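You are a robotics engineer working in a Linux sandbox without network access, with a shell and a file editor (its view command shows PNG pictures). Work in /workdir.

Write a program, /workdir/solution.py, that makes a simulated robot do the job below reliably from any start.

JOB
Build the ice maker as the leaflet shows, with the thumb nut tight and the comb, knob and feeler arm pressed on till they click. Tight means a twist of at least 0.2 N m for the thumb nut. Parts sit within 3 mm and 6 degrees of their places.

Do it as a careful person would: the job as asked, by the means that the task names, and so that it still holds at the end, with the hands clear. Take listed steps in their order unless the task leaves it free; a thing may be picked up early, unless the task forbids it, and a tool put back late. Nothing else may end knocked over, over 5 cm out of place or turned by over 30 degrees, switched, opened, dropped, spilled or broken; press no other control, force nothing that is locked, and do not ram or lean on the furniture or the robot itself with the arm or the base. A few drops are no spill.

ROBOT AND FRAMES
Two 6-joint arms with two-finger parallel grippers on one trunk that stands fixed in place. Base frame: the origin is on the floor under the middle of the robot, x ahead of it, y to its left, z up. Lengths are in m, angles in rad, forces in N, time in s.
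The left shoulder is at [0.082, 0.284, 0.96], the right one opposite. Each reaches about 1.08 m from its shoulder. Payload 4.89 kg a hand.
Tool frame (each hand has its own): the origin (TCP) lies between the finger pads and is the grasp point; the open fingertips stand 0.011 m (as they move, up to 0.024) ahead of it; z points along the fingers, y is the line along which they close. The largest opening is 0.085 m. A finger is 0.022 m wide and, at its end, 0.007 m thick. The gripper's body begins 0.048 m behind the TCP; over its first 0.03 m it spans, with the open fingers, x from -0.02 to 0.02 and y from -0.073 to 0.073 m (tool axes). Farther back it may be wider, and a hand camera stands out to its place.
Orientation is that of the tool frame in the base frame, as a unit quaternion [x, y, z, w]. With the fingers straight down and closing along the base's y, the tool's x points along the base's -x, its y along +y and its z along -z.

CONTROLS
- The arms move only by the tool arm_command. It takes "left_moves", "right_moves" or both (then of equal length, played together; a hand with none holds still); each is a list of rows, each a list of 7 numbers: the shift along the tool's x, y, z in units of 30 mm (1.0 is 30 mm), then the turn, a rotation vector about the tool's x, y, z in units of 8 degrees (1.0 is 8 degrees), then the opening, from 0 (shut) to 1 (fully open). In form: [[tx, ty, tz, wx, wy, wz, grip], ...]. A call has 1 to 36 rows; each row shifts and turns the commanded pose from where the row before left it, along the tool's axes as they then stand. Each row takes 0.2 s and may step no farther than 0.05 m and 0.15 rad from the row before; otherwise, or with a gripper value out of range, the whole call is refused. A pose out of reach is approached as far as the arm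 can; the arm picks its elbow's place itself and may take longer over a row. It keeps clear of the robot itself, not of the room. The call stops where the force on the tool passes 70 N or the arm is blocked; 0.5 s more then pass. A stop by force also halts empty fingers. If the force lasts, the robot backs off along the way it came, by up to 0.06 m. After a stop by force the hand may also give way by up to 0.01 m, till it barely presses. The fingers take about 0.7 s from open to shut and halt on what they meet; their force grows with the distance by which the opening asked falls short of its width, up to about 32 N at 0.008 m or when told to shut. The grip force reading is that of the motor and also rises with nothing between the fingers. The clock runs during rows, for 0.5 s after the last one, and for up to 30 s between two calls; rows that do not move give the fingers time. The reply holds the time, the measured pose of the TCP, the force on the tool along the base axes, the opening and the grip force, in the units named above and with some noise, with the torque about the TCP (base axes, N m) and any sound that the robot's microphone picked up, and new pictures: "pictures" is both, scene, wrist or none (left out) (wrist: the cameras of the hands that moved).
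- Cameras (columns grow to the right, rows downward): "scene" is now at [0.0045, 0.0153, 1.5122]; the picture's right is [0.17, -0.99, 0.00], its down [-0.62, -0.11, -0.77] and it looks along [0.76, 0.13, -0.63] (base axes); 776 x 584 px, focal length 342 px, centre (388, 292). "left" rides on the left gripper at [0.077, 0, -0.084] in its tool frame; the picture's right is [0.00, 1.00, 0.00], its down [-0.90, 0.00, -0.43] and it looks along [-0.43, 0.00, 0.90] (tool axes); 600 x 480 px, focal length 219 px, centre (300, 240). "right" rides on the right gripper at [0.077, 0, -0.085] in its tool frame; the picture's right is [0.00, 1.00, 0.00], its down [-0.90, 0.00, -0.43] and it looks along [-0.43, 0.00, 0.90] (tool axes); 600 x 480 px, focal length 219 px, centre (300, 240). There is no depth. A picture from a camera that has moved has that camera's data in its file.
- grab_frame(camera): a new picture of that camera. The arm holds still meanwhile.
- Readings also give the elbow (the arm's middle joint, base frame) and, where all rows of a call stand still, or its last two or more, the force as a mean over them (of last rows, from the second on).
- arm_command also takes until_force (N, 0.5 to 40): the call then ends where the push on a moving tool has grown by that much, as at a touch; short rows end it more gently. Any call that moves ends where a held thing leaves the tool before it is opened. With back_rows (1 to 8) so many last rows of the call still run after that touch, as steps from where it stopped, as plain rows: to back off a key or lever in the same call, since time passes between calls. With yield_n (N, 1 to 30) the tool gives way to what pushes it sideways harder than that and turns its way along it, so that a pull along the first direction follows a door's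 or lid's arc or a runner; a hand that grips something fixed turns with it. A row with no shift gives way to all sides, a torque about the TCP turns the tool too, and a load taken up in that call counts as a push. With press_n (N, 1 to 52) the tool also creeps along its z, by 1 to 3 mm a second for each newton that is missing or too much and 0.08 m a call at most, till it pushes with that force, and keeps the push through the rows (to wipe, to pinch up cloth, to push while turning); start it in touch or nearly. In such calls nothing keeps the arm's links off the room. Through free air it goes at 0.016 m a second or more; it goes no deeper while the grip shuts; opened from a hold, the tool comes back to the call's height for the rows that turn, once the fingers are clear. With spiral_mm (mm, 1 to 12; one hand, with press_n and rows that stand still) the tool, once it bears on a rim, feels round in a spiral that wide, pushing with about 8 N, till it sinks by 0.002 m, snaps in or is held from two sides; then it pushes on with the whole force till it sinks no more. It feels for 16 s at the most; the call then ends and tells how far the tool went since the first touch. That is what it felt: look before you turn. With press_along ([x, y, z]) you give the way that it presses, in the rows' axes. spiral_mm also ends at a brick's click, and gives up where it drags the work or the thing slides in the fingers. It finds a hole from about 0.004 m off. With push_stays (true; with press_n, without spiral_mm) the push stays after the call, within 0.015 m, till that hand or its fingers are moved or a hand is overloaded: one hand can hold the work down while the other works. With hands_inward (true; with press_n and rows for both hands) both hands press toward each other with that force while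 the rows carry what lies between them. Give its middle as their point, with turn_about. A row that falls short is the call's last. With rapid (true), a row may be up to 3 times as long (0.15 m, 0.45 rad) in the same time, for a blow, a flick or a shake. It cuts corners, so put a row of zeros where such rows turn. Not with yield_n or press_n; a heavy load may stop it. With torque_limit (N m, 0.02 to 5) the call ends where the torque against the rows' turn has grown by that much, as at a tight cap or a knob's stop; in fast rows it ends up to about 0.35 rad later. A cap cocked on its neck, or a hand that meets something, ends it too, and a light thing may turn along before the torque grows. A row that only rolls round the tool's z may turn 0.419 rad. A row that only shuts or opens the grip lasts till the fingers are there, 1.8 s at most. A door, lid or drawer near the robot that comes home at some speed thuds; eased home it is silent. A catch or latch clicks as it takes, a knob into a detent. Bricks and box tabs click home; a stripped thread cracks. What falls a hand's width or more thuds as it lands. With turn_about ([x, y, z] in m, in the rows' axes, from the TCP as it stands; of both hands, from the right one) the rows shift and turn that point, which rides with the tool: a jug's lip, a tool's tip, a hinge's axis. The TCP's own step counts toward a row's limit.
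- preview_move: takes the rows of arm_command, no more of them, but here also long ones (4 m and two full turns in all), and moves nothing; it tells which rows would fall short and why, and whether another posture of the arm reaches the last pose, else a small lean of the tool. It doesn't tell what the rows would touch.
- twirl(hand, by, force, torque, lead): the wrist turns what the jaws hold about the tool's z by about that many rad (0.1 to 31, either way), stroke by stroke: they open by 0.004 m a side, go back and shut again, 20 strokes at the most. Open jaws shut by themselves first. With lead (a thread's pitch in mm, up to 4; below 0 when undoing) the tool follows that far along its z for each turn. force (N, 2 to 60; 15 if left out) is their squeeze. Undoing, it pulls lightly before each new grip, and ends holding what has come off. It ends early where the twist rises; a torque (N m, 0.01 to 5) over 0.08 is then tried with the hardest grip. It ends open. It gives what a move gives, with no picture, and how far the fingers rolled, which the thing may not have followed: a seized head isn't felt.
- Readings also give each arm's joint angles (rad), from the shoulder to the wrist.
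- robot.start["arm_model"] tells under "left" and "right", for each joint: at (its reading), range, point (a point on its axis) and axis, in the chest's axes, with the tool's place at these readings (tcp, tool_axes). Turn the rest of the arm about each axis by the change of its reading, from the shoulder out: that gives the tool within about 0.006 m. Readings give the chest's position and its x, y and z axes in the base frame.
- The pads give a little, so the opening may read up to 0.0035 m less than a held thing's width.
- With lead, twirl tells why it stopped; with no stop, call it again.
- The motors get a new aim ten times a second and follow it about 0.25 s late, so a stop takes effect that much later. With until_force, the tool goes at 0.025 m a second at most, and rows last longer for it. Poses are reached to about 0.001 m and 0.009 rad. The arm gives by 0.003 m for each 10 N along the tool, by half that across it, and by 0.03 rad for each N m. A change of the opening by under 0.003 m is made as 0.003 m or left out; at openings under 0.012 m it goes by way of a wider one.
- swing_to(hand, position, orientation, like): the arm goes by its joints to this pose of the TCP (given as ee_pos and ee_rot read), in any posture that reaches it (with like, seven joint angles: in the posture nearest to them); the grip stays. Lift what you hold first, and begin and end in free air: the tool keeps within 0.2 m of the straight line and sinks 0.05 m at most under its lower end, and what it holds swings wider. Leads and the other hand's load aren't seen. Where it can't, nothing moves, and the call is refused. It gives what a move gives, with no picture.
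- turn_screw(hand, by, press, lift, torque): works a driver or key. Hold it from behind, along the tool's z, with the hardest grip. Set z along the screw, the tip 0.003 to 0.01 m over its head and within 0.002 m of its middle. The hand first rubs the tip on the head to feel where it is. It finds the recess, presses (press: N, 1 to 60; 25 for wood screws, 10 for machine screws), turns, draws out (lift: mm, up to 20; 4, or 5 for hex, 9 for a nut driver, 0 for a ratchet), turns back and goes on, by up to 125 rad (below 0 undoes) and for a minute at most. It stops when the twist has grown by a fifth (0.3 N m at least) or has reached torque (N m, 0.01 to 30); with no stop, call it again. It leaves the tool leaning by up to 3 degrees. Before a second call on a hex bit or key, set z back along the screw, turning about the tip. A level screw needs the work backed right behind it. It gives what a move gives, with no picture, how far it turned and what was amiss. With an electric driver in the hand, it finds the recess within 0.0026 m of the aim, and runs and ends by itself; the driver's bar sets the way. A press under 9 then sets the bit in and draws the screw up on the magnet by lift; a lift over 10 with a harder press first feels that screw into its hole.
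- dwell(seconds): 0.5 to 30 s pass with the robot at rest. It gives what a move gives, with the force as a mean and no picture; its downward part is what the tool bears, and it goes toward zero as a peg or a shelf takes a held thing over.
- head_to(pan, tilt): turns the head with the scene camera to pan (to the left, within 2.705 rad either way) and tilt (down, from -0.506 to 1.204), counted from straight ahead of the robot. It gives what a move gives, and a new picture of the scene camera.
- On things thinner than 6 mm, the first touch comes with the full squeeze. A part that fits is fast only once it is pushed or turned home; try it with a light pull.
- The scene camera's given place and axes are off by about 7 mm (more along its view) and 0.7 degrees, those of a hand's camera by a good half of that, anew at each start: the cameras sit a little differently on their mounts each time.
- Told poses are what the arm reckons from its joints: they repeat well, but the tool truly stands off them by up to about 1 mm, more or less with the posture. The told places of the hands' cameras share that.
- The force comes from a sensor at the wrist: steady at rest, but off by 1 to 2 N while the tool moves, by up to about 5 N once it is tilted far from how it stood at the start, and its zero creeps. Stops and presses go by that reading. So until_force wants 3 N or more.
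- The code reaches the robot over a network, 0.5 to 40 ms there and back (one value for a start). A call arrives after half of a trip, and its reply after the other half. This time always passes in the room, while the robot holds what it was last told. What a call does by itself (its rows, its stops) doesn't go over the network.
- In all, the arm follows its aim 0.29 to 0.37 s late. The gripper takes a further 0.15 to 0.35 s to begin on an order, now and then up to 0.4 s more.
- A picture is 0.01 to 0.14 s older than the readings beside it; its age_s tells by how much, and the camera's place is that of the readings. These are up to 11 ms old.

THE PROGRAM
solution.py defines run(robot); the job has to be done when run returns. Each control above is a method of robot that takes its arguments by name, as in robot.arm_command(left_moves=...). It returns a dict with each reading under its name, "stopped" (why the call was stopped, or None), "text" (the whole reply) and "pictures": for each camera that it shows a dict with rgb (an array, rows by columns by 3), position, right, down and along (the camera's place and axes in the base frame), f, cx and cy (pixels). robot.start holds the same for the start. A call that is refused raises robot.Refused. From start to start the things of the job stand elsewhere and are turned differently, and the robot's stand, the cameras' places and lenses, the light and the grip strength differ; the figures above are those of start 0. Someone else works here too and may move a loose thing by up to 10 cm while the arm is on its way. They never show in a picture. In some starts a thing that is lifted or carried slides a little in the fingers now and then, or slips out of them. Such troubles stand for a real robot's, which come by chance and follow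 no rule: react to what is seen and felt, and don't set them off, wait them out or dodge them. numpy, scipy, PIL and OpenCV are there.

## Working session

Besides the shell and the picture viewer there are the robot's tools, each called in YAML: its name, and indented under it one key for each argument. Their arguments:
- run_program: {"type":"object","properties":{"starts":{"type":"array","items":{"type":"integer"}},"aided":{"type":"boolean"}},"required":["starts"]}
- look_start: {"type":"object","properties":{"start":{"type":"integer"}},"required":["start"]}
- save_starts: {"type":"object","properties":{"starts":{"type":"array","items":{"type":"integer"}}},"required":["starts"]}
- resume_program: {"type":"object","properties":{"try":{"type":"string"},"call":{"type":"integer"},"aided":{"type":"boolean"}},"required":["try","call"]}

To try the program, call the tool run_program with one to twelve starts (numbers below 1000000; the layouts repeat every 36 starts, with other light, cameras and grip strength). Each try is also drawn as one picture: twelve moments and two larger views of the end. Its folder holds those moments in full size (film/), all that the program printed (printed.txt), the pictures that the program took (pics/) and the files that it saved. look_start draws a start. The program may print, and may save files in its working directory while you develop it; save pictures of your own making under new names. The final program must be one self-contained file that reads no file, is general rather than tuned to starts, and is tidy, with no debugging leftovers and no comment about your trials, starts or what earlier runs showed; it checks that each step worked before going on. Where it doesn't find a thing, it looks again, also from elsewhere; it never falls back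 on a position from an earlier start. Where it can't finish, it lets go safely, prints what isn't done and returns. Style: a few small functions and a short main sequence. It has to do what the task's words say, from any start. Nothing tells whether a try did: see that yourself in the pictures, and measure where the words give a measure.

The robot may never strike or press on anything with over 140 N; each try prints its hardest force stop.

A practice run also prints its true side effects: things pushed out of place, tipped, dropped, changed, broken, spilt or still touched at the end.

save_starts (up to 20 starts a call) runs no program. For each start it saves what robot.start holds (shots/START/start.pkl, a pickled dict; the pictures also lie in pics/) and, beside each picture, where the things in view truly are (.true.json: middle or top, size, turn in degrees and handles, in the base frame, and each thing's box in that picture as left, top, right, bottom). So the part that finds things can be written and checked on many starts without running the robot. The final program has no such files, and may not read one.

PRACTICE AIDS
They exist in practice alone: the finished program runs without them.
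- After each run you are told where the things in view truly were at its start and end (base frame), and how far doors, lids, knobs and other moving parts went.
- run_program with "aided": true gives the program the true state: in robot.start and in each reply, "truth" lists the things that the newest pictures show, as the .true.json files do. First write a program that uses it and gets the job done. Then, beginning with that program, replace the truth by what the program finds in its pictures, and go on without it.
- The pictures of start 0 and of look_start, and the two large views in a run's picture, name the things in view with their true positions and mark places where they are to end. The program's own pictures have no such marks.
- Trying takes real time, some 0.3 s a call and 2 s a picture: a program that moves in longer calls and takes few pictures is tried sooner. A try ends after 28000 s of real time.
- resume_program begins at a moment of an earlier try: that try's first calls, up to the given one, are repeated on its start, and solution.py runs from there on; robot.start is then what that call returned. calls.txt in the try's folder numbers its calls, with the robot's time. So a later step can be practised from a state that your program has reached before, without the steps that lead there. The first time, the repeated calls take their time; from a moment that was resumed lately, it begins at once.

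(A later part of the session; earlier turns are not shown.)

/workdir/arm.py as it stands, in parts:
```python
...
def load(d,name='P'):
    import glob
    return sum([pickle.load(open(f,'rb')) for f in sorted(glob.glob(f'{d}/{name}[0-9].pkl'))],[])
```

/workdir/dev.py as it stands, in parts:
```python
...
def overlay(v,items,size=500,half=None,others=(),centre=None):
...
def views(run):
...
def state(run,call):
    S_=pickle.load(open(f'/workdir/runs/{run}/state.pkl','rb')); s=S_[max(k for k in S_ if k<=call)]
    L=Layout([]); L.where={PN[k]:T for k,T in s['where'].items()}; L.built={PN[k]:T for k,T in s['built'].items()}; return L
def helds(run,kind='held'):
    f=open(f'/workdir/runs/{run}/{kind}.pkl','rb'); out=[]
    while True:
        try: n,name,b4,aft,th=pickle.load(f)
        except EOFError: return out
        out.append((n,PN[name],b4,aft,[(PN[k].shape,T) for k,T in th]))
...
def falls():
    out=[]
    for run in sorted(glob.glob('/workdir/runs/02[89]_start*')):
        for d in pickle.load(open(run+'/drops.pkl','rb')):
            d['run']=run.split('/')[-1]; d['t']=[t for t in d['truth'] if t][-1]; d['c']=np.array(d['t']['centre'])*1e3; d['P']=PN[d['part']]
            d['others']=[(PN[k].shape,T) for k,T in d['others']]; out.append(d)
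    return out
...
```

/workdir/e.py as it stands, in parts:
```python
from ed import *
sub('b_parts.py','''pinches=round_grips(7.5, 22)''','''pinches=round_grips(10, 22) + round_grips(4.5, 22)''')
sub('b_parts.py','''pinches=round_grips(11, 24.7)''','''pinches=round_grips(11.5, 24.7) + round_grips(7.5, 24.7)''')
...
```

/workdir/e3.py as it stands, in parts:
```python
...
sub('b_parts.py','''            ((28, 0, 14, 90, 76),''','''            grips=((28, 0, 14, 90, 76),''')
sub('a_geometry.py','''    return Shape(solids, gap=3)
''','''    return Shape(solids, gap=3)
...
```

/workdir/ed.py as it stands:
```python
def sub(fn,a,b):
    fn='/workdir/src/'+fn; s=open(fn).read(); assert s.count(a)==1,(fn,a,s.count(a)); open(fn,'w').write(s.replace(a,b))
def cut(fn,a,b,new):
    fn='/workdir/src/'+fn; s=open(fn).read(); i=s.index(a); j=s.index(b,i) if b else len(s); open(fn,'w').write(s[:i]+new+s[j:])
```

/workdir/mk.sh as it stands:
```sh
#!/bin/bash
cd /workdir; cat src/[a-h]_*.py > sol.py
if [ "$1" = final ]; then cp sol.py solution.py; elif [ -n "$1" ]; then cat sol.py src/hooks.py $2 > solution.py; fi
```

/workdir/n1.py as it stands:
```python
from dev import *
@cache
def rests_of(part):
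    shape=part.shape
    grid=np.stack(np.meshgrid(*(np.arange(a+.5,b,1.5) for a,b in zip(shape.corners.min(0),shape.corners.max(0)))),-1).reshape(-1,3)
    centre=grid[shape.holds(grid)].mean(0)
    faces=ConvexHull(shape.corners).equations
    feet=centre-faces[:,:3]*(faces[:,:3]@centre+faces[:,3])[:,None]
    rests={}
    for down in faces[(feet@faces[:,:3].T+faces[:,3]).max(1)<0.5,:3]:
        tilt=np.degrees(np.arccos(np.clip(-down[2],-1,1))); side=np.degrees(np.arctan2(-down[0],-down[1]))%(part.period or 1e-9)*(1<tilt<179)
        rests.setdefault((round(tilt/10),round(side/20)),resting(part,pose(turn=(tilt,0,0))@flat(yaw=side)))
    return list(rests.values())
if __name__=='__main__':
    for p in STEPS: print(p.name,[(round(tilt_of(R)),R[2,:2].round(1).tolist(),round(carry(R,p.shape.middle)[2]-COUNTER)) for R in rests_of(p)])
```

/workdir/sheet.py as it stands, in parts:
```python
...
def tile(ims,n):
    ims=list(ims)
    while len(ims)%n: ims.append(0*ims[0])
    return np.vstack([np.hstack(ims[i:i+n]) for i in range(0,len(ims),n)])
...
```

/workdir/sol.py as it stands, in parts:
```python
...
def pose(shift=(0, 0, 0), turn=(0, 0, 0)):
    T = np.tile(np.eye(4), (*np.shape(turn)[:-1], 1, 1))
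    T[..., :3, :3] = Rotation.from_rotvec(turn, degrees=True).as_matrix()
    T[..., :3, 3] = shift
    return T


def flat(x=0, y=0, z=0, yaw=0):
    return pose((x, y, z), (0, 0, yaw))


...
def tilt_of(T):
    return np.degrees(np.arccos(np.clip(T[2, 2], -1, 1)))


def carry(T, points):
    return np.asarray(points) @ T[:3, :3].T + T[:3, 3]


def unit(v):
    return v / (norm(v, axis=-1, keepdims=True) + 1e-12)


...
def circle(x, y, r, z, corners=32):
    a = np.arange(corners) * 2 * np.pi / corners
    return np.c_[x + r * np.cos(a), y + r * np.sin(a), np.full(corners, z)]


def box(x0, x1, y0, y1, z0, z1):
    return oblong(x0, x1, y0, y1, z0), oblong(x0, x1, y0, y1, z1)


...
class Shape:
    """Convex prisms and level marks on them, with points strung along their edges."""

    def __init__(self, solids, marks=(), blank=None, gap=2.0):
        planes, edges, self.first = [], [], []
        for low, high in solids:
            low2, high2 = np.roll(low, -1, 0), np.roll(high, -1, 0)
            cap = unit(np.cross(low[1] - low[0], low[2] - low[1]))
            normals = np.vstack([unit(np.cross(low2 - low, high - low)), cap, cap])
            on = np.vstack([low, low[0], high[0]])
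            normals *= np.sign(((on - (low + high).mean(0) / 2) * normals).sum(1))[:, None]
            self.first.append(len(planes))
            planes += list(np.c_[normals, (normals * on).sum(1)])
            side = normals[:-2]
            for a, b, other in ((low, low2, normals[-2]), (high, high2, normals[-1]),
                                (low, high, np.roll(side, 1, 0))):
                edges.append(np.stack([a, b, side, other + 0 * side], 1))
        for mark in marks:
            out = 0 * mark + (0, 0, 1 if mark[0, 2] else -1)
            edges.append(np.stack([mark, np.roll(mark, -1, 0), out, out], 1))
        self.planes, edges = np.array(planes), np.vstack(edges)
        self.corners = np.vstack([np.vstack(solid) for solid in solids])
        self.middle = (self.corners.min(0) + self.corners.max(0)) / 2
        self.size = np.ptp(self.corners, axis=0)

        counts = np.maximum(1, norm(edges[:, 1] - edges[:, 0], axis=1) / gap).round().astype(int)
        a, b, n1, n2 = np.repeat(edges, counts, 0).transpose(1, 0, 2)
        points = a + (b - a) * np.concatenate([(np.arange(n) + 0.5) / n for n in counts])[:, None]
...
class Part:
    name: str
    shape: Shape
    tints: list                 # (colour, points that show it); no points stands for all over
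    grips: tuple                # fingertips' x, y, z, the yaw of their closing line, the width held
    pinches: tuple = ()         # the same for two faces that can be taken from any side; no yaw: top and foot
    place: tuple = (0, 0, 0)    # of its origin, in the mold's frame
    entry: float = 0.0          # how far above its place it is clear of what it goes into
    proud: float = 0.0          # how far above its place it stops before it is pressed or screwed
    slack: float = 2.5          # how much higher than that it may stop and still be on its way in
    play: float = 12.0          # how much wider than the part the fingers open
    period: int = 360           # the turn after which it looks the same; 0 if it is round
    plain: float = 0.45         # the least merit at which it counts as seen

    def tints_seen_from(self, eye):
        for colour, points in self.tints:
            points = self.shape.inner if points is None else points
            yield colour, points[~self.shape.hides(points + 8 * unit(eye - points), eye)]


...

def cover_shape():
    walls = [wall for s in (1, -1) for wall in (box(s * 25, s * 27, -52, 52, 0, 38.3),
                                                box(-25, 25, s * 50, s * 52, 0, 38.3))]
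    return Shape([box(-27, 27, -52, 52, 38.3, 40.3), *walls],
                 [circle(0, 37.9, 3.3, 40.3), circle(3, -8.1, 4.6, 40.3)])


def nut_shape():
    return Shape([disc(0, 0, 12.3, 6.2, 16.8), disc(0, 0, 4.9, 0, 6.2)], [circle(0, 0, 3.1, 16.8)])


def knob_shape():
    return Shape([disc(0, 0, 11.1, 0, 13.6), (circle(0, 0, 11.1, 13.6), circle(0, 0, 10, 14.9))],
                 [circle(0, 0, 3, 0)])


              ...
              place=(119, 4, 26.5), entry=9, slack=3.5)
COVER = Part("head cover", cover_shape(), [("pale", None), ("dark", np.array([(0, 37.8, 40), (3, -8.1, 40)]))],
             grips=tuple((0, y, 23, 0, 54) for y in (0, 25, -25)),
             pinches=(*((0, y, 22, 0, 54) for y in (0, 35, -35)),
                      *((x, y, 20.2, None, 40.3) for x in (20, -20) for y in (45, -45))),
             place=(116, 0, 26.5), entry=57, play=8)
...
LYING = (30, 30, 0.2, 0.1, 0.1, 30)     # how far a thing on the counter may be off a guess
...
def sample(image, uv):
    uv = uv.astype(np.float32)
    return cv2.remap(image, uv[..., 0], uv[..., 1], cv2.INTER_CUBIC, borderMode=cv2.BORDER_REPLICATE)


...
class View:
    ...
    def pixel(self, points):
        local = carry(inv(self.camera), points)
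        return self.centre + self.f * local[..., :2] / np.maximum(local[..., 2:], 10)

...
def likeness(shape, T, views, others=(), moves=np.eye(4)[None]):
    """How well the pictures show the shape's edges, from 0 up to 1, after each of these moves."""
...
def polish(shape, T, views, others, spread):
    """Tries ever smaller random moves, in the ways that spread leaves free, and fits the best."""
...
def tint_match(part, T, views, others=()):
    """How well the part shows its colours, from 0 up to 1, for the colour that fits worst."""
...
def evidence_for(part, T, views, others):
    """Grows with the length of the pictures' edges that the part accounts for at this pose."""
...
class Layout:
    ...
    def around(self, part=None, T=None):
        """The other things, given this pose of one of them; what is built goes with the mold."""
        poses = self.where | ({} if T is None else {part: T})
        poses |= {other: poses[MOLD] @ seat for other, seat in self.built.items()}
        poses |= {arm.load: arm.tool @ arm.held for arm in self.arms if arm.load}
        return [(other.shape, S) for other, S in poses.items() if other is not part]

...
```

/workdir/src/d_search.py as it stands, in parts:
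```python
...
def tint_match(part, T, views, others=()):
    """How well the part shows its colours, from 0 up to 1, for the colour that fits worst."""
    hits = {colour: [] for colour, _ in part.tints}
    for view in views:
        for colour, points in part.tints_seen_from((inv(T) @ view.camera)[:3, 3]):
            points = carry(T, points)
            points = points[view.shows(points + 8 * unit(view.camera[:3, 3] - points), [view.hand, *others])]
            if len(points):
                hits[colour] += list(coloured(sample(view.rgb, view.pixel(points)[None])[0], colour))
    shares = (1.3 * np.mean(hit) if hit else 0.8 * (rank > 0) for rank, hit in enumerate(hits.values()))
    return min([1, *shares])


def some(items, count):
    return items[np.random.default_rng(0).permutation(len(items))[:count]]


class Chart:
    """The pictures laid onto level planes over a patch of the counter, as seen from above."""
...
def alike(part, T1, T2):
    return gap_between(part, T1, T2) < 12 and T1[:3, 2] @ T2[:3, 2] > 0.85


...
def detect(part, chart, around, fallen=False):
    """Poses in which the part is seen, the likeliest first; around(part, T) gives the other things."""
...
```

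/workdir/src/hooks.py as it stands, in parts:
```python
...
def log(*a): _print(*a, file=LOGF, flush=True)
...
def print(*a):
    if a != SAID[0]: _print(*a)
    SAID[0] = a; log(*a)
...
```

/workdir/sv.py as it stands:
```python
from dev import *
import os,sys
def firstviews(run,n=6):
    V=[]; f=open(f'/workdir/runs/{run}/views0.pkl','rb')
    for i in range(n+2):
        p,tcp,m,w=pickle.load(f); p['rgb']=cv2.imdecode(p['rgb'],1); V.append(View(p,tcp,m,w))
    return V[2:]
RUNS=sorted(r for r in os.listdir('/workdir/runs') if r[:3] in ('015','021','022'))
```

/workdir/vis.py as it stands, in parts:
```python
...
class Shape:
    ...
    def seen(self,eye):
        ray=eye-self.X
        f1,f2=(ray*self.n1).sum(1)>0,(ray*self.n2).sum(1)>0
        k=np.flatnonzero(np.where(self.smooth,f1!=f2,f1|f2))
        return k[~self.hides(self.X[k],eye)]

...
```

```bash
cd /workdir && cat n3.py; echo ------; cat n2.py; echo -----; OMP_NUM_THREADS=1 python - <<'E'
from dev import *
for d in falls(): print(d['run'],d['part'],d['c'],{k:v for k,v in d['t'].items() if k in('size','yaw')}, d['views'])
E
```

```text
from dev import *
import sys
def mid(part,T): return carry(T,(0,0,7.65) if part is THERMOSTAT else part.shape.middle)
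def right(d,T): return norm(mid(d['P'],T)-d['c'])<3.2 and abs(tilt_of(T)-d['t']['tilt'])<12
if __name__=='__main__':
  F=falls(); mode=sys.argv[1]
  for i in eval(sys.argv[2]):
    d=F[i]; part=d['P']; far,close=fall_views(d); others=d['others']; t0=time.time()
    if mode=='close':
        c=d['c'][:2]+np.random.default_rng(i).normal(0,5,2); r=np.ptp(part.shape.corners,axis=0).max()/2+45; V=close
    else: c=carry(d['near'],part.shape.middle)[:2]; r=220; V=far
    R=detect(part,Chart(V,c-r,c+r,others),lambda *a:others,True)
    pickle.dump(R,open(f'data/n3/{mode}{i}.pkl','wb'))
    s='none'
    if R:
        b=R[0]; s='%s e%5.1f t%3.0f l%.2f m%.2f ev%4.0f'%('ok ' if right(d,b) else 'BAD',norm(mid(part,b)-d['c']),tilt_of(b),likeness(part.shape,b,V,others),merit_of(part,b,V,others),evidence_for(part,b,V,others))
    print('%2d %-10s %3d off%3.0f x%4.0f %3.0fs n%3d '%(i,part.name.split()[-1],d['t']['tilt'],abs(c-d['c'][:2]).max(),d['c'][0],time.time()-t0,len(R))+s,flush=True)
------
from n1 import *
import sys
def jolts2(corners,spread,size):
    levers=[norm(np.delete(corners,i,1),axis=1).max() for i in range(3)]
    scale=size*np.r_[1,1,1,np.degrees(1)/levers]*(np.array(spread)>1)
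    steps=np.vstack([np.zeros(6),np.random.default_rng(size).normal(size=(300,6))])*scale
    M=np.tile(np.eye(4),(len(steps),1,1)); M[:,:3,:3]=Rotation.from_rotvec(steps[:,3:],degrees=True).as_matrix(); M[:,:3,3]=steps[:,:3]; return M
def polish2(shape,T,views,others,spread,sizes=(4,2,1)):
    for size in sizes:
        about=T@pose(shape.middle) if spread is LOOSE else pose(carry(T,shape.middle))
        T=refine(shape,T,views,others,jolts2(carry(inv(about)@T,shape.corners),spread,size),spread,about)
    return T
def mid(part,T): return carry(T,(0,0,7.65) if part is THERMOSTAT else part.shape.middle)
def right(d,T): return norm(mid(d['P'],T)-d['c'])<3.2 and abs(tilt_of(T)-d['t']['tilt'])<12
if __name__=='__main__':
  F=falls(); k=int(sys.argv[1]); out={}
  for i in range(k*46,min(len(F),k*46+46)):
    d=F[i]; part=d['P']; far,close=fall_views(d); others=d['others']; t0=time.time(); c=d['c'][:2]+np.random.default_rng(i).normal(0,5,2)
    chart=Chart(close,c-40,c+40,others) if part not in (RAKE,COMB,FEELER,COVER) else Chart(close,c-130,c+130,others)
    if part not in (RAKE,COMB,FEELER,COVER): chart=Chart(close,c-70,c+70,others)
    G=[T for R in rests_of(part) if carry(R,part.shape.middle)[2]<COUNTER+55 for T in shortlist(part,chart,lambda *a:others,[R],0,4)]
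    res=[]
    for T0 in G:
        T1=polish2(part.shape,T0,close,others,LYING); T2=polish2(part.shape,T1,close,others,LOOSE,(2,1))
        res.append([T0]+[(T,likeness(part.shape,T,close,others),tint_match(part,T,close,others),evidence_for(part,T,close,others),possible(part,T,others)) for T in (T1,T2)])
    out[i]=res; s=''
    for j in (1,2):
        R=sorted((r[j] for r in res if r[j][4]),key=lambda r:-r[3])
        if not R: s+=' none'; continue
        b=R[0]; w=next((r for r in R if right(d,r[0])!=right(d,b[0])),None)
        s+=' | %s e%4.1f t%3.0f l%.2f ev%4.0f'%('ok ' if right(d,b[0]) else 'BAD',norm(mid(part,b[0])-d['c']),tilt_of(b[0]),b[1],b[3])+(' (t%3.0f l%.2f %4.0f)'%(tilt_of(w[0]),w[1],w[3]) if w else ' '*18)
    print('%2d %-10s %3d %2.0fs'%(i,part.name.split()[-1],d['t']['tilt'],time.time()-t0)+s,flush=True)
  pickle.dump(out,open(f'data/n2_{k}.pkl','wb'))
-----
028_start1 feeler arm [ 765. -143.  893.] {'size': [0.148, 0.016, 0.018], 'yaw': 75.0} 10
028_start1 ejector rake [699. 201. 891.] {'size': [0.183, 0.012, 0.031], 'yaw': -60.0} 18
028_start1 size knob [791.  56. 892.] {'size': [0.022, 0.022, 0.015], 'yaw': 159.0} 31
028_start1 stripper comb [922. 161. 893.] {'size': [0.15, 0.03, 0.017], 'yaw': 67.0} 44
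028_start1 head cover [ 832. -482.  905.] {'size': [0.054, 0.104, 0.04], 'yaw': 40.0} 52
028_start1 thermostat [963. 294. 893.] {'size': [0.016, 0.016, 0.016], 'yaw': -63.0} 60
028_start2 feeler arm [707. 151. 894.] {'size': [0.148, 0.016, 0.018], 'yaw': 128.0} 10
028_start2 stripper comb [746. 192. 901.] {'size': [0.15, 0.03, 0.017], 'yaw': 12.0} 22
028_start2 size knob [ 998. -235.  896.] {'size': [0.022, 0.022, 0.015], 'yaw': 115.0} 30
028_start2 fill cup [731. 303. 907.] {'size': [0.044, 0.038, 0.046], 'yaw': -90.0} 38
028_start2 head cover [ 842. -270.  905.] {'size': [0.054, 0.104, 0.04], 'yaw': -116.0} 46
028_start2 thermostat [763. 227. 893.] {'size': [0.016, 0.016, 0.016], 'yaw': -98.0} 54
028_start2 ejector rake [744. 404. 891.] {'size': [0.183, 0.012, 0.031], 'yaw': 66.0} 62
029_start10 size knob [ 674. -123.  892.] {'size': [0.022, 0.022, 0.015], 'yaw': -25.0} 10
029_start10 stripper comb [812. 337. 893.] {'size': [0.15, 0.03, 0.017], 'yaw': 142.0} 18
029_start10 fill cup [660. 209. 905.] {'size': [0.044, 0.038, 0.046], 'yaw': -147.0} 26
029_start10 thermostat [665. 250. 893.] {'size': [0.016, 0.016, 0.016], 'yaw': 138.0} 34
029_start10 feeler arm [684.   0. 894.] {'size': [0.148, 0.016, 0.018], 'yaw': -39.0} 42
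029_start10 ejector rake [665. 377. 900.] {'size': [0.183, 0.012, 0.031], 'yaw': -111.0} 50
029_start10 thumb nut [ 782. -213.  897.] {'size': [0.025, 0.024, 0.017], 'yaw': -21.0} 59
029_start10 drive module [ 815. -105.  907.] {'size': [0.045, 0.04, 0.051], 'yaw': -72.0} 67
029_start10 head cover [ 764. -250.  905.] {'size': [0.054, 0.104, 0.04], 'yaw': -111.0} 76
029_start11 ejector rake [728. 234. 891.] {'size': [0.183, 0.012, 0.031], 'yaw': -96.0} 10
029_start11 size knob [718.  30. 892.] {'size': [0.022, 0.022, 0.015], 'yaw': -133.0} 18
029_start11 stripper comb [820. 234. 893.] {'size': [0.15, 0.03, 0.017], 'yaw': 104.0} 26
029_start11 thumb nut [ 707. -429.  896.] {'size': [0.025, 0.024, 0.017], 'yaw': 67.0} 34
029_start11 feeler arm [645. -14. 893.] {'size': [0.148, 0.016, 0.018], 'yaw': -70.0} 42
029_start11 fill cup [779. 174. 905.] {'size': [0.044, 0.038, 0.046], 'yaw': -64.0} 50
029_start11 drive module [1077. -250.  907.] {'size': [0.045, 0.04, 0.051], 'yaw': 91.0} 58
029_start11 head cover [ 813. -399.  912.] {'size': [0.054, 0.104, 0.04], 'yaw': -129.0} 67
029_start11 thermostat [ 606. -138.  893.] {'size': [0.016, 0.016, 0.016], 'yaw': -170.0} 75
029_start12 drive module [ 983. -325.  905.] {'size': [0.045, 0.04, 0.051], 'yaw': -70.0} 12
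029_start12 thermostat [820. 253. 893.] {'size': [0.016, 0.016, 0.016], 'yaw': -163.0} 20
029_start12 size knob [ 761. -192.  892.] {'size': [0.022, 0.022, 0.015], 'yaw': -24.0} 28
029_start12 head cover [ 750. -177.  913.] {'size': [0.054, 0.104, 0.04], 'yaw': -4.0} 36
029_start12 feeler arm [682.  17. 892.] {'size': [0.148, 0.016, 0.018], 'yaw': -11.0} 44
029_start12 ejector rake [677. 364. 891.] {'size': [0.183, 0.012, 0.031], 'yaw': -105.0} 52
029_start12 stripper comb [761. 467. 900.] {'size': [0.15, 0.03, 0.017], 'yaw': -135.0} 60
029_start13 fill cup [746. -11. 900.] {'size': [0.044, 0.038, 0.046], 'yaw': 169.0} 15
029_start13 thermostat [744. 158. 893.] {'size': [0.016, 0.016, 0.016], 'yaw': -141.0} 23
029_start13 drive module [ 683. -182.  905.] {'size': [0.045, 0.04, 0.051], 'yaw': 71.0} 31
029_start13 ejector rake [705. 259. 891.] {'size': [0.183, 0.012, 0.031], 'yaw': -118.0} 39
029_start13 size knob [ 768. -376.  892.] {'size': [0.022, 0.022, 0.015], 'yaw': 65.0} 47
029_start13 thumb nut [1100. -212.  900.] {'size': [0.025, 0.024, 0.017], 'yaw': -136.0} 55
029_start13 head cover [ 693. -408.  905.] {'size': [0.054, 0.104, 0.04], 'yaw': -136.0} 63
029_start13 stripper comb [812. 276. 893.] {'size': [0.15, 0.03, 0.017], 'yaw': 160.0} 71
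029_start3 thumb nut [1053. -293.  893.] {'size': [0.025, 0.024, 0.017], 'yaw': -50.0} 10
029_start3 size knob [ 772. -186.  896.] {'size': [0.022, 0.022, 0.015], 'yaw': -140.0} 18
029_start3 ejector rake [730. 426. 891.] {'size': [0.183, 0.012, 0.031], 'yaw': -83.0} 26
029_start3 feeler arm [778. -18. 894.] {'size': [0.148, 0.016, 0.018], 'yaw': 89.0} 39
029_start3 stripper comb [859. 422. 900.] {'size': [0.15, 0.03, 0.017], 'yaw': -95.0} 47
029_start3 thermostat [843. 451. 893.] {'size': [0.016, 0.016, 0.016], 'yaw': -154.0} 55
029_start3 head cover [ 849. -279.  905.] {'size': [0.054, 0.104, 0.04], 'yaw': -70.0} 63
029_start3 drive module [ 840. -233.  905.] {'size': [0.045, 0.04, 0.051], 'yaw': -1.0} 71
029_start4 drive module [ 793. -251.  905.] {'size': [0.045, 0.04, 0.051], 'yaw': -71.0} 10
029_start4 fill cup [852. 471. 904.] {'size': [0.044, 0.038, 0.046], 'yaw': -78.0} 18
029_start4 thumb nut [757. -86. 896.] {'size': [0.025, 0.024, 0.017], 'yaw': 91.0} 26
029_start4 ejector rake [642. 257. 891.] {'size': [0.183, 0.012, 0.031], 'yaw': 101.0} 34
029_start4 thermostat [735. 125. 893.] {'size': [0.016, 0.016, 0.016], 'yaw': -28.0} 42
029_start5 stripper comb [735. 536. 893.] {'size': [0.15, 0.03, 0.017], 'yaw': -86.0} 10
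029_start5 drive module [ 682. -200.  910.] {'size': [0.045, 0.04, 0.051], 'yaw': 177.0} 20
029_start5 head cover [ 823. -384.  905.] {'size': [0.054, 0.104, 0.04], 'yaw': 120.0} 28
029_start5 size knob [682. -34. 896.] {'size': [0.022, 0.022, 0.015], 'yaw': 49.0} 36
029_start5 ejector rake [696. 394. 891.] {'size': [0.183, 0.012, 0.031], 'yaw': -94.0} 44
029_start5 fill cup [861. 303. 900.] {'size': [0.044, 0.038, 0.046], 'yaw': 51.0} 57
029_start6 feeler arm [ 599. -105.  888.] {'size': [0.148, 0.016, 0.018], 'yaw': -11.0} 10
029_start6 fill cup [848. 111. 904.] {'size': [0.044, 0.038, 0.046], 'yaw': 97.0} 18
029_start6 ejector rake [702. 189. 900.] {'size': [0.183, 0.012, 0.031], 'yaw': -98.0} 26
029_start6 thumb nut [775. 235. 896.] {'size': [0.025, 0.024, 0.017], 'yaw': 174.0} 34
029_start6 drive module [ 995. -336.  907.] {'size': [0.045, 0.04, 0.051], 'yaw': 69.0} 42
029_start6 size knob [ 770. -112.  892.] {'size': [0.022, 0.022, 0.015], 'yaw': 38.0} 50
029_start6 stripper comb [776. 344. 893.] {'size': [0.15, 0.03, 0.017], 'yaw': -65.0} 59
029_start6 thermostat [787. 212. 893.] {'size': [0.016, 0.016, 0.016], 'yaw': 11.0} 67
029_start6 head cover [ 698. -400.  905.] {'size': [0.054, 0.104, 0.04], 'yaw': -140.0} 75
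029_start7 feeler arm [677. -46. 894.] {'size': [0.148, 0.016, 0.018], 'yaw': 124.0} 10
029_start7 ejector rake [686. 138. 900.] {'size': [0.183, 0.012, 0.031], 'yaw': -83.0} 18
029_start7 thermostat [ 736. -142.  893.] {'size': [0.016, 0.016, 0.016], 'yaw': -30.0} 26
029_start7 stripper comb [746. 283. 893.] {'size': [0.15, 0.03, 0.017], 'yaw': -69.0} 34
029_start7 thumb nut [ 877. -348.  896.] {'size': [0.025, 0.024, 0.017], 'yaw': -12.0} 42
029_start7 head cover [ 796. -489.  905.] {'size': [0.054, 0.104, 0.04], 'yaw': -117.0} 55
029_start7 fill cup [980. 112. 905.] {'size': [0.044, 0.038, 0.046], 'yaw': -130.0} 63
029_start7 drive module [ 836. -319.  905.] {'size': [0.045, 0.04, 0.051], 'yaw': 163.0} 71
029_start8 thumb nut [690. -49. 897.] {'size': [0.025, 0.024, 0.017], 'yaw': -180.0} 10
029_start8 thermostat [709. 210. 893.] {'size': [0.016, 0.016, 0.016], 'yaw': -51.0} 18
029_start8 head cover [ 800. -280.  912.] {'size': [0.054, 0.104, 0.04], 'yaw': -49.0} 26
029_start8 size knob [726.  35. 896.] {'size': [0.022, 0.022, 0.015], 'yaw': 101.0} 35
029_start8 ejector rake [701. 222. 895.] {'size': [0.183, 0.012, 0.031], 'yaw': 124.0} 43
029_start8 stripper comb [719. 527. 893.] {'size': [0.15, 0.03, 0.017], 'yaw': 126.0} 51
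029_start8 fill cup [768. 444. 908.] {'size': [0.044, 0.038, 0.046], 'yaw': 146.0} 59
029_start8 feeler arm [768. -40. 915.] {'size': [0.148, 0.016, 0.018], 'yaw': 63.0} 67
029_start8 drive module [ 833. -231.  910.] {'size': [0.045, 0.04, 0.051], 'yaw': -71.0} 75
```

```bash
cd /workdir && cat > k1.py <<'E'
from dev import *
V=views('050_start125'); vs=V[60:63]
L=state('050_start125',261); others=L.around(COVER)
best=[]
for yaw in (-12,168):
    T=flat(798,-309,885+40.3,yaw)@pose(turn=(0,180,0))
    T=polish(COVER.shape,T,vs,others,LYING); T=polish(COVER.shape,T,vs,others,LYING)
    print(yaw,T[:3,3],likeness(COVER.shape,T,vs,others),tint_match(COVER,T,vs,others),evidence_for(COVER,T,vs,others)); best.append(T)
pickle.dump(best,open('k1.pkl','wb'))
ims=[]
for T in best:
  for v in (V[60],V[50]):
    pass
T=best[0]
def wall(v,T,x):
    y,z=np.meshgrid(np.arange(-55,55,.125),np.arange(-3,43,.125))
    P=carry(T,np.dstack([x+0*y,y,z])); im=np.clip(sample(v.rgb,v.pixel(P)),0,255).astype(np.uint8)[...,::-1].copy()
    for k in range(-50,51,10): cv2.line(im,(int((k+55)*8),0),(int((k+55)*8),12),(0,0,255),1); cv2.putText(im,str(k),(int((k+55)*8),24),0,.4,(0,0,255))
    for k in range(0,41,10): cv2.line(im,(0,int((k+3)*8)),(12,int((k+3)*8)),(0,0,255),1)
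    return im
print([carry(inv(T),v.camera[:3,3]) for v in vs])
cv2.imwrite('t1.png',np.vstack([np.hstack([wall(v,T,-27),wall(v,T,27)]) for v in vs]))
E
OMP_NUM_THREADS=1 python k1.py
```

```text
-12 [ 799.83 -300.75  925.08] 0.8129577609488774 0.0 0.0
168 [ 799.83 -300.75  925.08] 0.8129577609583425 0.43333333333333335 271.8707143869843
[array([  60.88,  -13.17, -119.8 ]), array([  19.72,  -58.67, -119.56]), array([  41.64,   45.51, -119.91])]
```

View /workdir/t1.png

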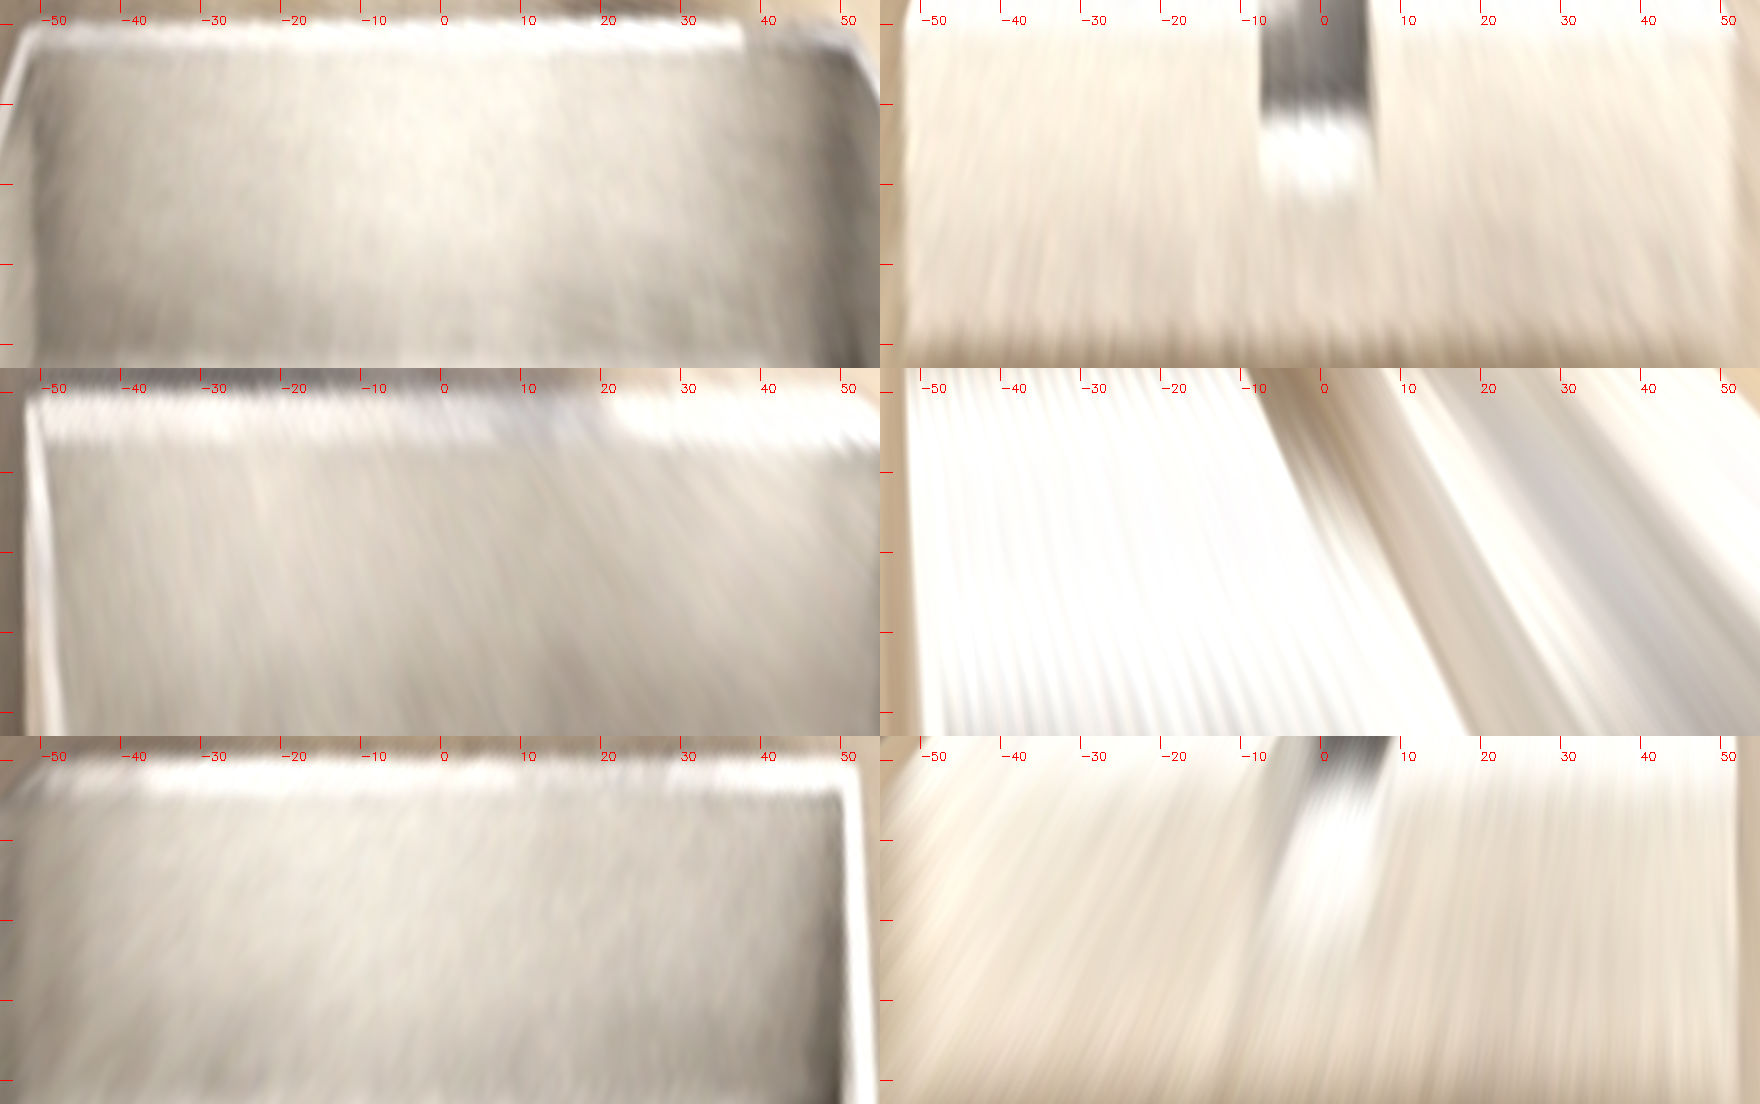

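```bash
cd /workdir && cp -r src src_old6 && cp sol.py sol_old.py && python - <<'E'
from ed import *
sub('a_geometry.py','''            out = 0 * mark + (0, 0, 1 if mark[0, 2] else -1)
''','''            out = 0 * mark + unit(np.cross(mark[1] - mark[0], mark[2] - mark[1]))
''')
sub('a_geometry.py','''"""Convex prisms and level marks on them, with points strung along their edges."""''','''"""Convex prisms and marks on them, which run anticlockwise, with points strung along their edges."""''')
sub('b_parts.py','''[circle(0, 0, 3, 0)])''','''[circle(0, 0, 3, 0)[::-1]])''')
cut('b_parts.py','def cover_shape','def nut_shape','''def cover_shape():
    walls = [box(25, 27, -52, 52, 0, 38.3), box(-27, -25, -52, 52, 19, 38.3)]
    for s in (1, -1):
        walls += [box(-25, 25, s * 50, s * 52, 0, 38.3), box(-27, -25, s * 7.3, s * 52, 0, 19)]
    holes = [circle(0, 37.9, 3.3, 40.3), circle(3, -8.1, 4.6, 40.3)]
    return Shape([box(-27, 27, -52, 52, 38.3, 40.3), *walls], holes + [hole[::-1] - (0, 0, 2) for hole in holes])


''')
sub('b_parts.py','''[("pale", None), ("dark", np.array([(0, 37.8, 40), (3, -8.1, 40)]))],''','''[("pale", None)], holes=((0, 37.8, 40), (3, -8.1, 40)),''')
sub('b_parts.py','''    place: tuple = (0, 0, 0) ''','''    holes: tuple = ()           # points that look dark as long as the part stands upright
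    place: tuple = (0, 0, 0) ''')
sub('b_parts.py','''    def tints_seen_from(self, eye):
        for colour, points in self.tints:
''','''    def tints_seen_from(self, eye, tilt):
        holes = [("dark", np.array(self.holes))] if self.holes and tilt < 30 else []
        for colour, points in self.tints + holes:
''')
E
grep -n "tints" src/*.py
```

```text
src/b_parts.py:9:    tints: list                 # (colour, points that show it); no points stands for all over
src/b_parts.py:21:    def tints_seen_from(self, eye, tilt):
src/b_parts.py:23:        for colour, points in self.tints + holes:
src/d_search.py:13:    hits = {colour: [] for colour, _ in part.tints}
src/d_search.py:15:        for colour, points in part.tints_seen_from((inv(T) @ view.camera)[:3, 3]):
src/d_search.py:73:        spots = [(what, some(p, 8)) for what, p in (*part.tints_seen_from(eye), ("free", shape.inner)) if len(p)]
```

```bash
cd /workdir && python - <<'E'
from ed import *
sub('d_search.py','''    hits = {colour: [] for colour, _ in part.tints}
''','''    hits = {}
''')
sub('d_search.py','''part.tints_seen_from((inv(T) @ view.camera)[:3, 3]):''','''part.tints_seen_from((inv(T) @ view.camera)[:3, 3], tilt_of(T)):
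            hit = hits.setdefault(colour, [])''')
sub('d_search.py','''hits[colour] += list(''','''hit += list(''')
sub('d_search.py','''        spots = [(what, some(p, 8)) for what, p in (*part.tints_seen_from(eye), ("free", shape.inner)) if len(p)]
''','''        spots = (*part.tints_seen_from(eye, tilt_of(rest)), ("free", shape.inner))
        spots = [(what, some(points, 8)) for what, points in spots if len(points)]
''')
E
./mk.sh; cat > k2.py <<'E'
from dev import *
import re,sys
def triples(run):
    out=[]; V=views(run); last=[]; call=0
    for l in open(f'runs/{run}/log.txt'):
        if m:=re.match(r'    (\d+) ',l): call=int(m.group(1))
        if m:=re.match(r'  view (\d+)',l): last.append(int(m.group(1)))
        if l.startswith(' detect head cover') and len(last)>=3 and prev.startswith('  view') and last[-1]-last[-3]==2: out.append((call,[V[i] for i in last[-3:]],last[-1],l.strip()))
        prev=l
    return out
if __name__=='__main__':
  run=sys.argv[1]; a,b=int(sys.argv[2]),int(sys.argv[3])
  for call,vs,n,l in triples(run)[a:b]:
    L=state(run,call); L.where.pop(COVER,None); others=L.around(COVER)
    c=np.mean([v.tool[:2,3] for v in vs],0); h=np.mean([v.tool[2,3] for v in vs])-885; r=220 if h>140 else 97; c=c-(h/4*.67,0)
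    t0=time.time(); R=detect(COVER,Chart(vs,c-r,c+r,others),lambda *a:others,True)
    print(n,c,r,'%.0fs'%(time.time()-t0),'OLD',l[18:]); seen=[]
    for T in R:
        if not any(alike(COVER,T,U) for U in seen) and len(seen)<3:
            seen.append(T); print('     ',carry(T,COVER.shape.middle),'z',T[:3,2],'y',T[:3,1],'l%.2f t%.2f ev%.0f'%(likeness(COVER.shape,T,vs,others),tint_match(COVER,T,vs,others),evidence_for(COVER,T,vs,others)),flush=True)
E
export OMP_NUM_THREADS=1; (timeout 550 python k2.py 050_start125 0 8 > o1.txt 2>&1 &) ; timeout 550 python k2.py 050_start125 -9 99 > o2.txt 2>&1; sleep 5; cat o1.txt o2.txt
```

```text
47 [ 779.55 -333.47] 220 218s OLD 8 (array([ 777.96, -302.57,  934.73,  -94.38, -129.74,  -20.08]), 157)
      [ 775.1  -294.68  913.73] z [-0.12  0.37 -0.92] y [0.95 0.31 0.  ] l0.80 t1.00 ev618
      [ 774.8  -294.86  914.43] z [-0.15  0.36 -0.92] y [-0.95 -0.32  0.03] l0.62 t1.00 ev491
      [ 777.19 -301.17  905.58] z [-0.  0. -1.] y [0.95 0.31 0.  ] l0.53 t1.00 ev351
50 [ 770.68 -295.17] 97 54s OLD 3 (array([ 777.57, -302.  ,  932.08,  -94.41, -130.13,  -18.49]), 158)
      [ 775.16 -294.74  913.42] z [-0.12  0.36 -0.93] y [ 0.95  0.31 -0.  ] l0.78 t1.00 ev659
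      [ 775.14 -294.73  913.46] z [-0.12  0.36 -0.92] y [-0.95 -0.31  0.  ] l0.61 t1.00 ev504
      [ 778.02 -302.23  914.89] z [-0.31  0.95 -0.11] y [ 0.95  0.31 -0.01] l0.45 t1.00 ev164
56 [ 790.29 -299.93] 97 53s OLD 4 (array([ 803.81, -282.44,  936.58,   89.8 ,   -9.27,   -9.19]), 90)
      [ 799.65 -302.26  936.56] z [0.2  0.98 0.  ] y [ 0.  0. -1.] l0.73 t1.00 ev330
      [ 799.67 -302.24  936.54] z [0.2  0.98 0.  ] y [-0. -0.  1.] l0.75 t1.00 ev307
      [ 799.7  -302.18  936.53] z [-0.2  -0.98 -0.  ] y [ 0.  0. -1.] l0.77 t1.00 ev303
62 [ 798.21 -300.03] 97 50s OLD 8 (array([ 773.2 , -295.61,  913.97,    9.78,   90.56,   -8.84]), 91)
      [ 799.73 -300.8   904.95] z [-0. -0. -1.] y [-0.21 -0.98  0.  ] l0.84 t1.00 ev730
      [ 799.76 -300.82  904.93] z [-0. -0. -1.] y [ 0.21  0.98 -0.  ] l0.63 t1.00 ev556
      [ 793.22 -299.56  907.83] z [ 0.98 -0.21 -0.  ] y [-0.21 -0.98 -0.01] l0.54 t1.00 ev199
67 [ 796.8  -300.57] 220 160s OLD 1 (array([ 795.1 , -127.29,  938.28,   97.77, -103.21,   44.76]), 134)
      [ 799.36 -302.28  905.3 ] z [-0.01  0.   -1.  ] y [-0.21 -0.98 -0.  ] l0.82 t1.00 ev600
      [ 799.3  -302.28  905.25] z [-0.01  0.   -1.  ] y [ 0.21  0.98 -0.  ] l0.61 t1.00 ev491
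      [ 805.46 -303.12  913.79] z [ 0.37 -0.08 -0.92] y [-0.21 -0.98  0.  ] l0.46 t1.00 ev370
192 [584.55 342.27] 97 32s OLD 0
201 [ 794.96 -307.17] 220 220s OLD 1 (array([ 812.91, -148.61,  933.62,   87.86,  -95.72,   54.01]), 121)
      [ 797.32 -308.94  905.2 ] z [-0.  0. -1.] y [-0.23 -0.97  0.  ] l0.86 t1.00 ev638
      [ 797.32 -308.94  905.16] z [-0.  0. -1.] y [0.23 0.97 0.  ] l0.66 t1.00 ev532
      [ 803.29 -310.25  913.74] z [ 0.37 -0.09 -0.92] y [-0.23 -0.97  0.  ] l0.47 t1.00 ev378
204 [ 804.67 -166.3 ] 97 122s OLD 0
207 [ 774.27 -368.03] 220 138s OLD 1 (array([ 809.17, -166.58,  947.49,   94.14, -102.64,   47.05]), 131)
      [ 797.28 -308.84  905.25] z [-0.  0. -1.] y [-0.23 -0.97 -0.  ] l0.81 t1.00 ev640
      [ 797.3  -308.83  905.22] z [-0.  0. -1.] y [0.23 0.97 0.  ] l0.64 t1.00 ev541
      [ 795.28 -310.93  920.03] z [-0.07 -0.32 -0.95] y [-0.24 -0.92  0.32] l0.54 t1.00 ev348
```

```bash
cd /workdir && export OMP_NUM_THREADS=1; cat sv2.py | head -30; IDX=$(python -c "
from dev import *
print([i for i,d in enumerate(falls()) if d['part']=='head cover'])" | tr -d ' '); echo $IDX; (timeout 560 python n3.py close "$IDX" > o1.txt 2>&1 &) ; timeout 540 python sv2.py 0 6 > o2.txt 2>&1; sleep 15; cat o1.txt o2.txt
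```

```text
from sv import *
items=[(r,int(r.split('start')[1])) for r in RUNS]+[(None,s) for s in STARTS]
for run,st in items[int(sys.argv[1]):int(sys.argv[2])]:
    V=firstviews(run) if run else ov(st)[0]; tr=truth(st); L=Layout([]); t0=time.time(); out=[]
    ch=Chart(V,(520,-660),(1060,700))
    for part in sorted((MOLD,*STEPS),key=lambda p:-len(p.shape.points)):
        F=detect(part,ch,L.around)
        if not F: out.append(part.name+' NONE'); continue
        T=F[0]
        L.where[part]=T
        if part in tr:
            g=gap_between(part,T,nearest_twin(part,tr[part],T)); m=merit_of(part,T,nearest_views(V,T@pose(part.shape.middle)),L.around(part))
            if g>4.5 or m<part.plain+.12: out.append('%s gap %.0f merit %.2f'%(part.name,g,m))
    print(st,'%.0fs'%(time.time()-t0),*out,end=' | ',flush=True)
[4,10,21,29,34,44,52,61,73,79,84]
 4 cover      180 off  3 x 832  24s n 16 ok  e  0.5 t180 l0.87 m0.87 ev 771
10 cover        0 off  6 x 842  28s n 18 ok  e  0.7 t  0 l0.93 m0.93 ev 546
21 cover        0 off  8 x 764  27s n 17 ok  e  1.0 t  0 l0.91 m0.91 ev 537
29 cover       90 off  2 x 813  28s n 22 ok  e  0.6 t 90 l0.78 m0.78 ev 411
34 cover      160 off  6 x 750  30s n 23 ok  e  0.9 t158 l0.91 m0.91 ev 739
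44 cover        0 off  7 x 693  27s n 15 ok  e  0.5 t  0 l0.94 m0.94 ev 548
1 34s | 10 36s | 11 40s fill cup gap 1 merit 0.54 | 12 38s | 13 36s | 3 37s | 
```

```bash
cd /workdir && export OMP_NUM_THREADS=1; python - <<'E'
from dev import *
V=views('050_start125'); T=pickle.load(open('k1.pkl','rb'))[1]
ims=[overlay(V[i],[(COVER.shape,T)],440) for i in (60,61,62)]
H=[h for h in helds('050_start122') if h[1] is COVER]; V2=views('050_start122')
ims+=[overlay(V2[h[0]],[(COVER.shape,V2[h[0]].tool@h[3])],440) for h in H[:1]]
H=[h for h in helds('050_start122','sight') if h[1] is COVER]
ims+=[overlay(V2[h[0]],[(COVER.shape,h[3])],440) for h in H[:2]]
cv2.imwrite('t1.png',tile(ims,3))
E
timeout 500 python sv2.py 6 18; cat o1.txt
```

```text
6 41s | 7 39s | 8 38s | 9 39s | 14 40s | 15 38s | 16 37s drive module gap 1 merit 0.54 | 17 33s | 18 37s | 19 35s | 20 38s | 21 34s |  4 cover      180 off  3 x 832  24s n 16 ok  e  0.5 t180 l0.87 m0.87 ev 771
10 cover        0 off  6 x 842  28s n 18 ok  e  0.7 t  0 l0.93 m0.93 ev 546
21 cover        0 off  8 x 764  27s n 17 ok  e  1.0 t  0 l0.91 m0.91 ev 537
29 cover       90 off  2 x 813  28s n 22 ok  e  0.6 t 90 l0.78 m0.78 ev 411
34 cover      160 off  6 x 750  30s n 23 ok  e  0.9 t158 l0.91 m0.91 ev 739
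44 cover        0 off  7 x 693  27s n 15 ok  e  0.5 t  0 l0.94 m0.94 ev 548
52 cover        0 off  4 x 849  83s n 10 ok  e  0.7 t  0 l0.91 m0.91 ev 513
61 cover      180 off  5 x 823  32s n 29 ok  e  1.2 t180 l0.90 m0.90 ev 849
73 cover        0 off  5 x 698  28s n 21 ok  e  0.8 t  0 l0.92 m0.92 ev 509
79 cover        0 off  4 x 796  31s n 16 ok  e  0.5 t  0 l0.92 m0.92 ev 577
84 cover       90 off  8 x 800  33s n 24 ok  e  0.2 t 90 l0.80 m0.80 ev 525
```

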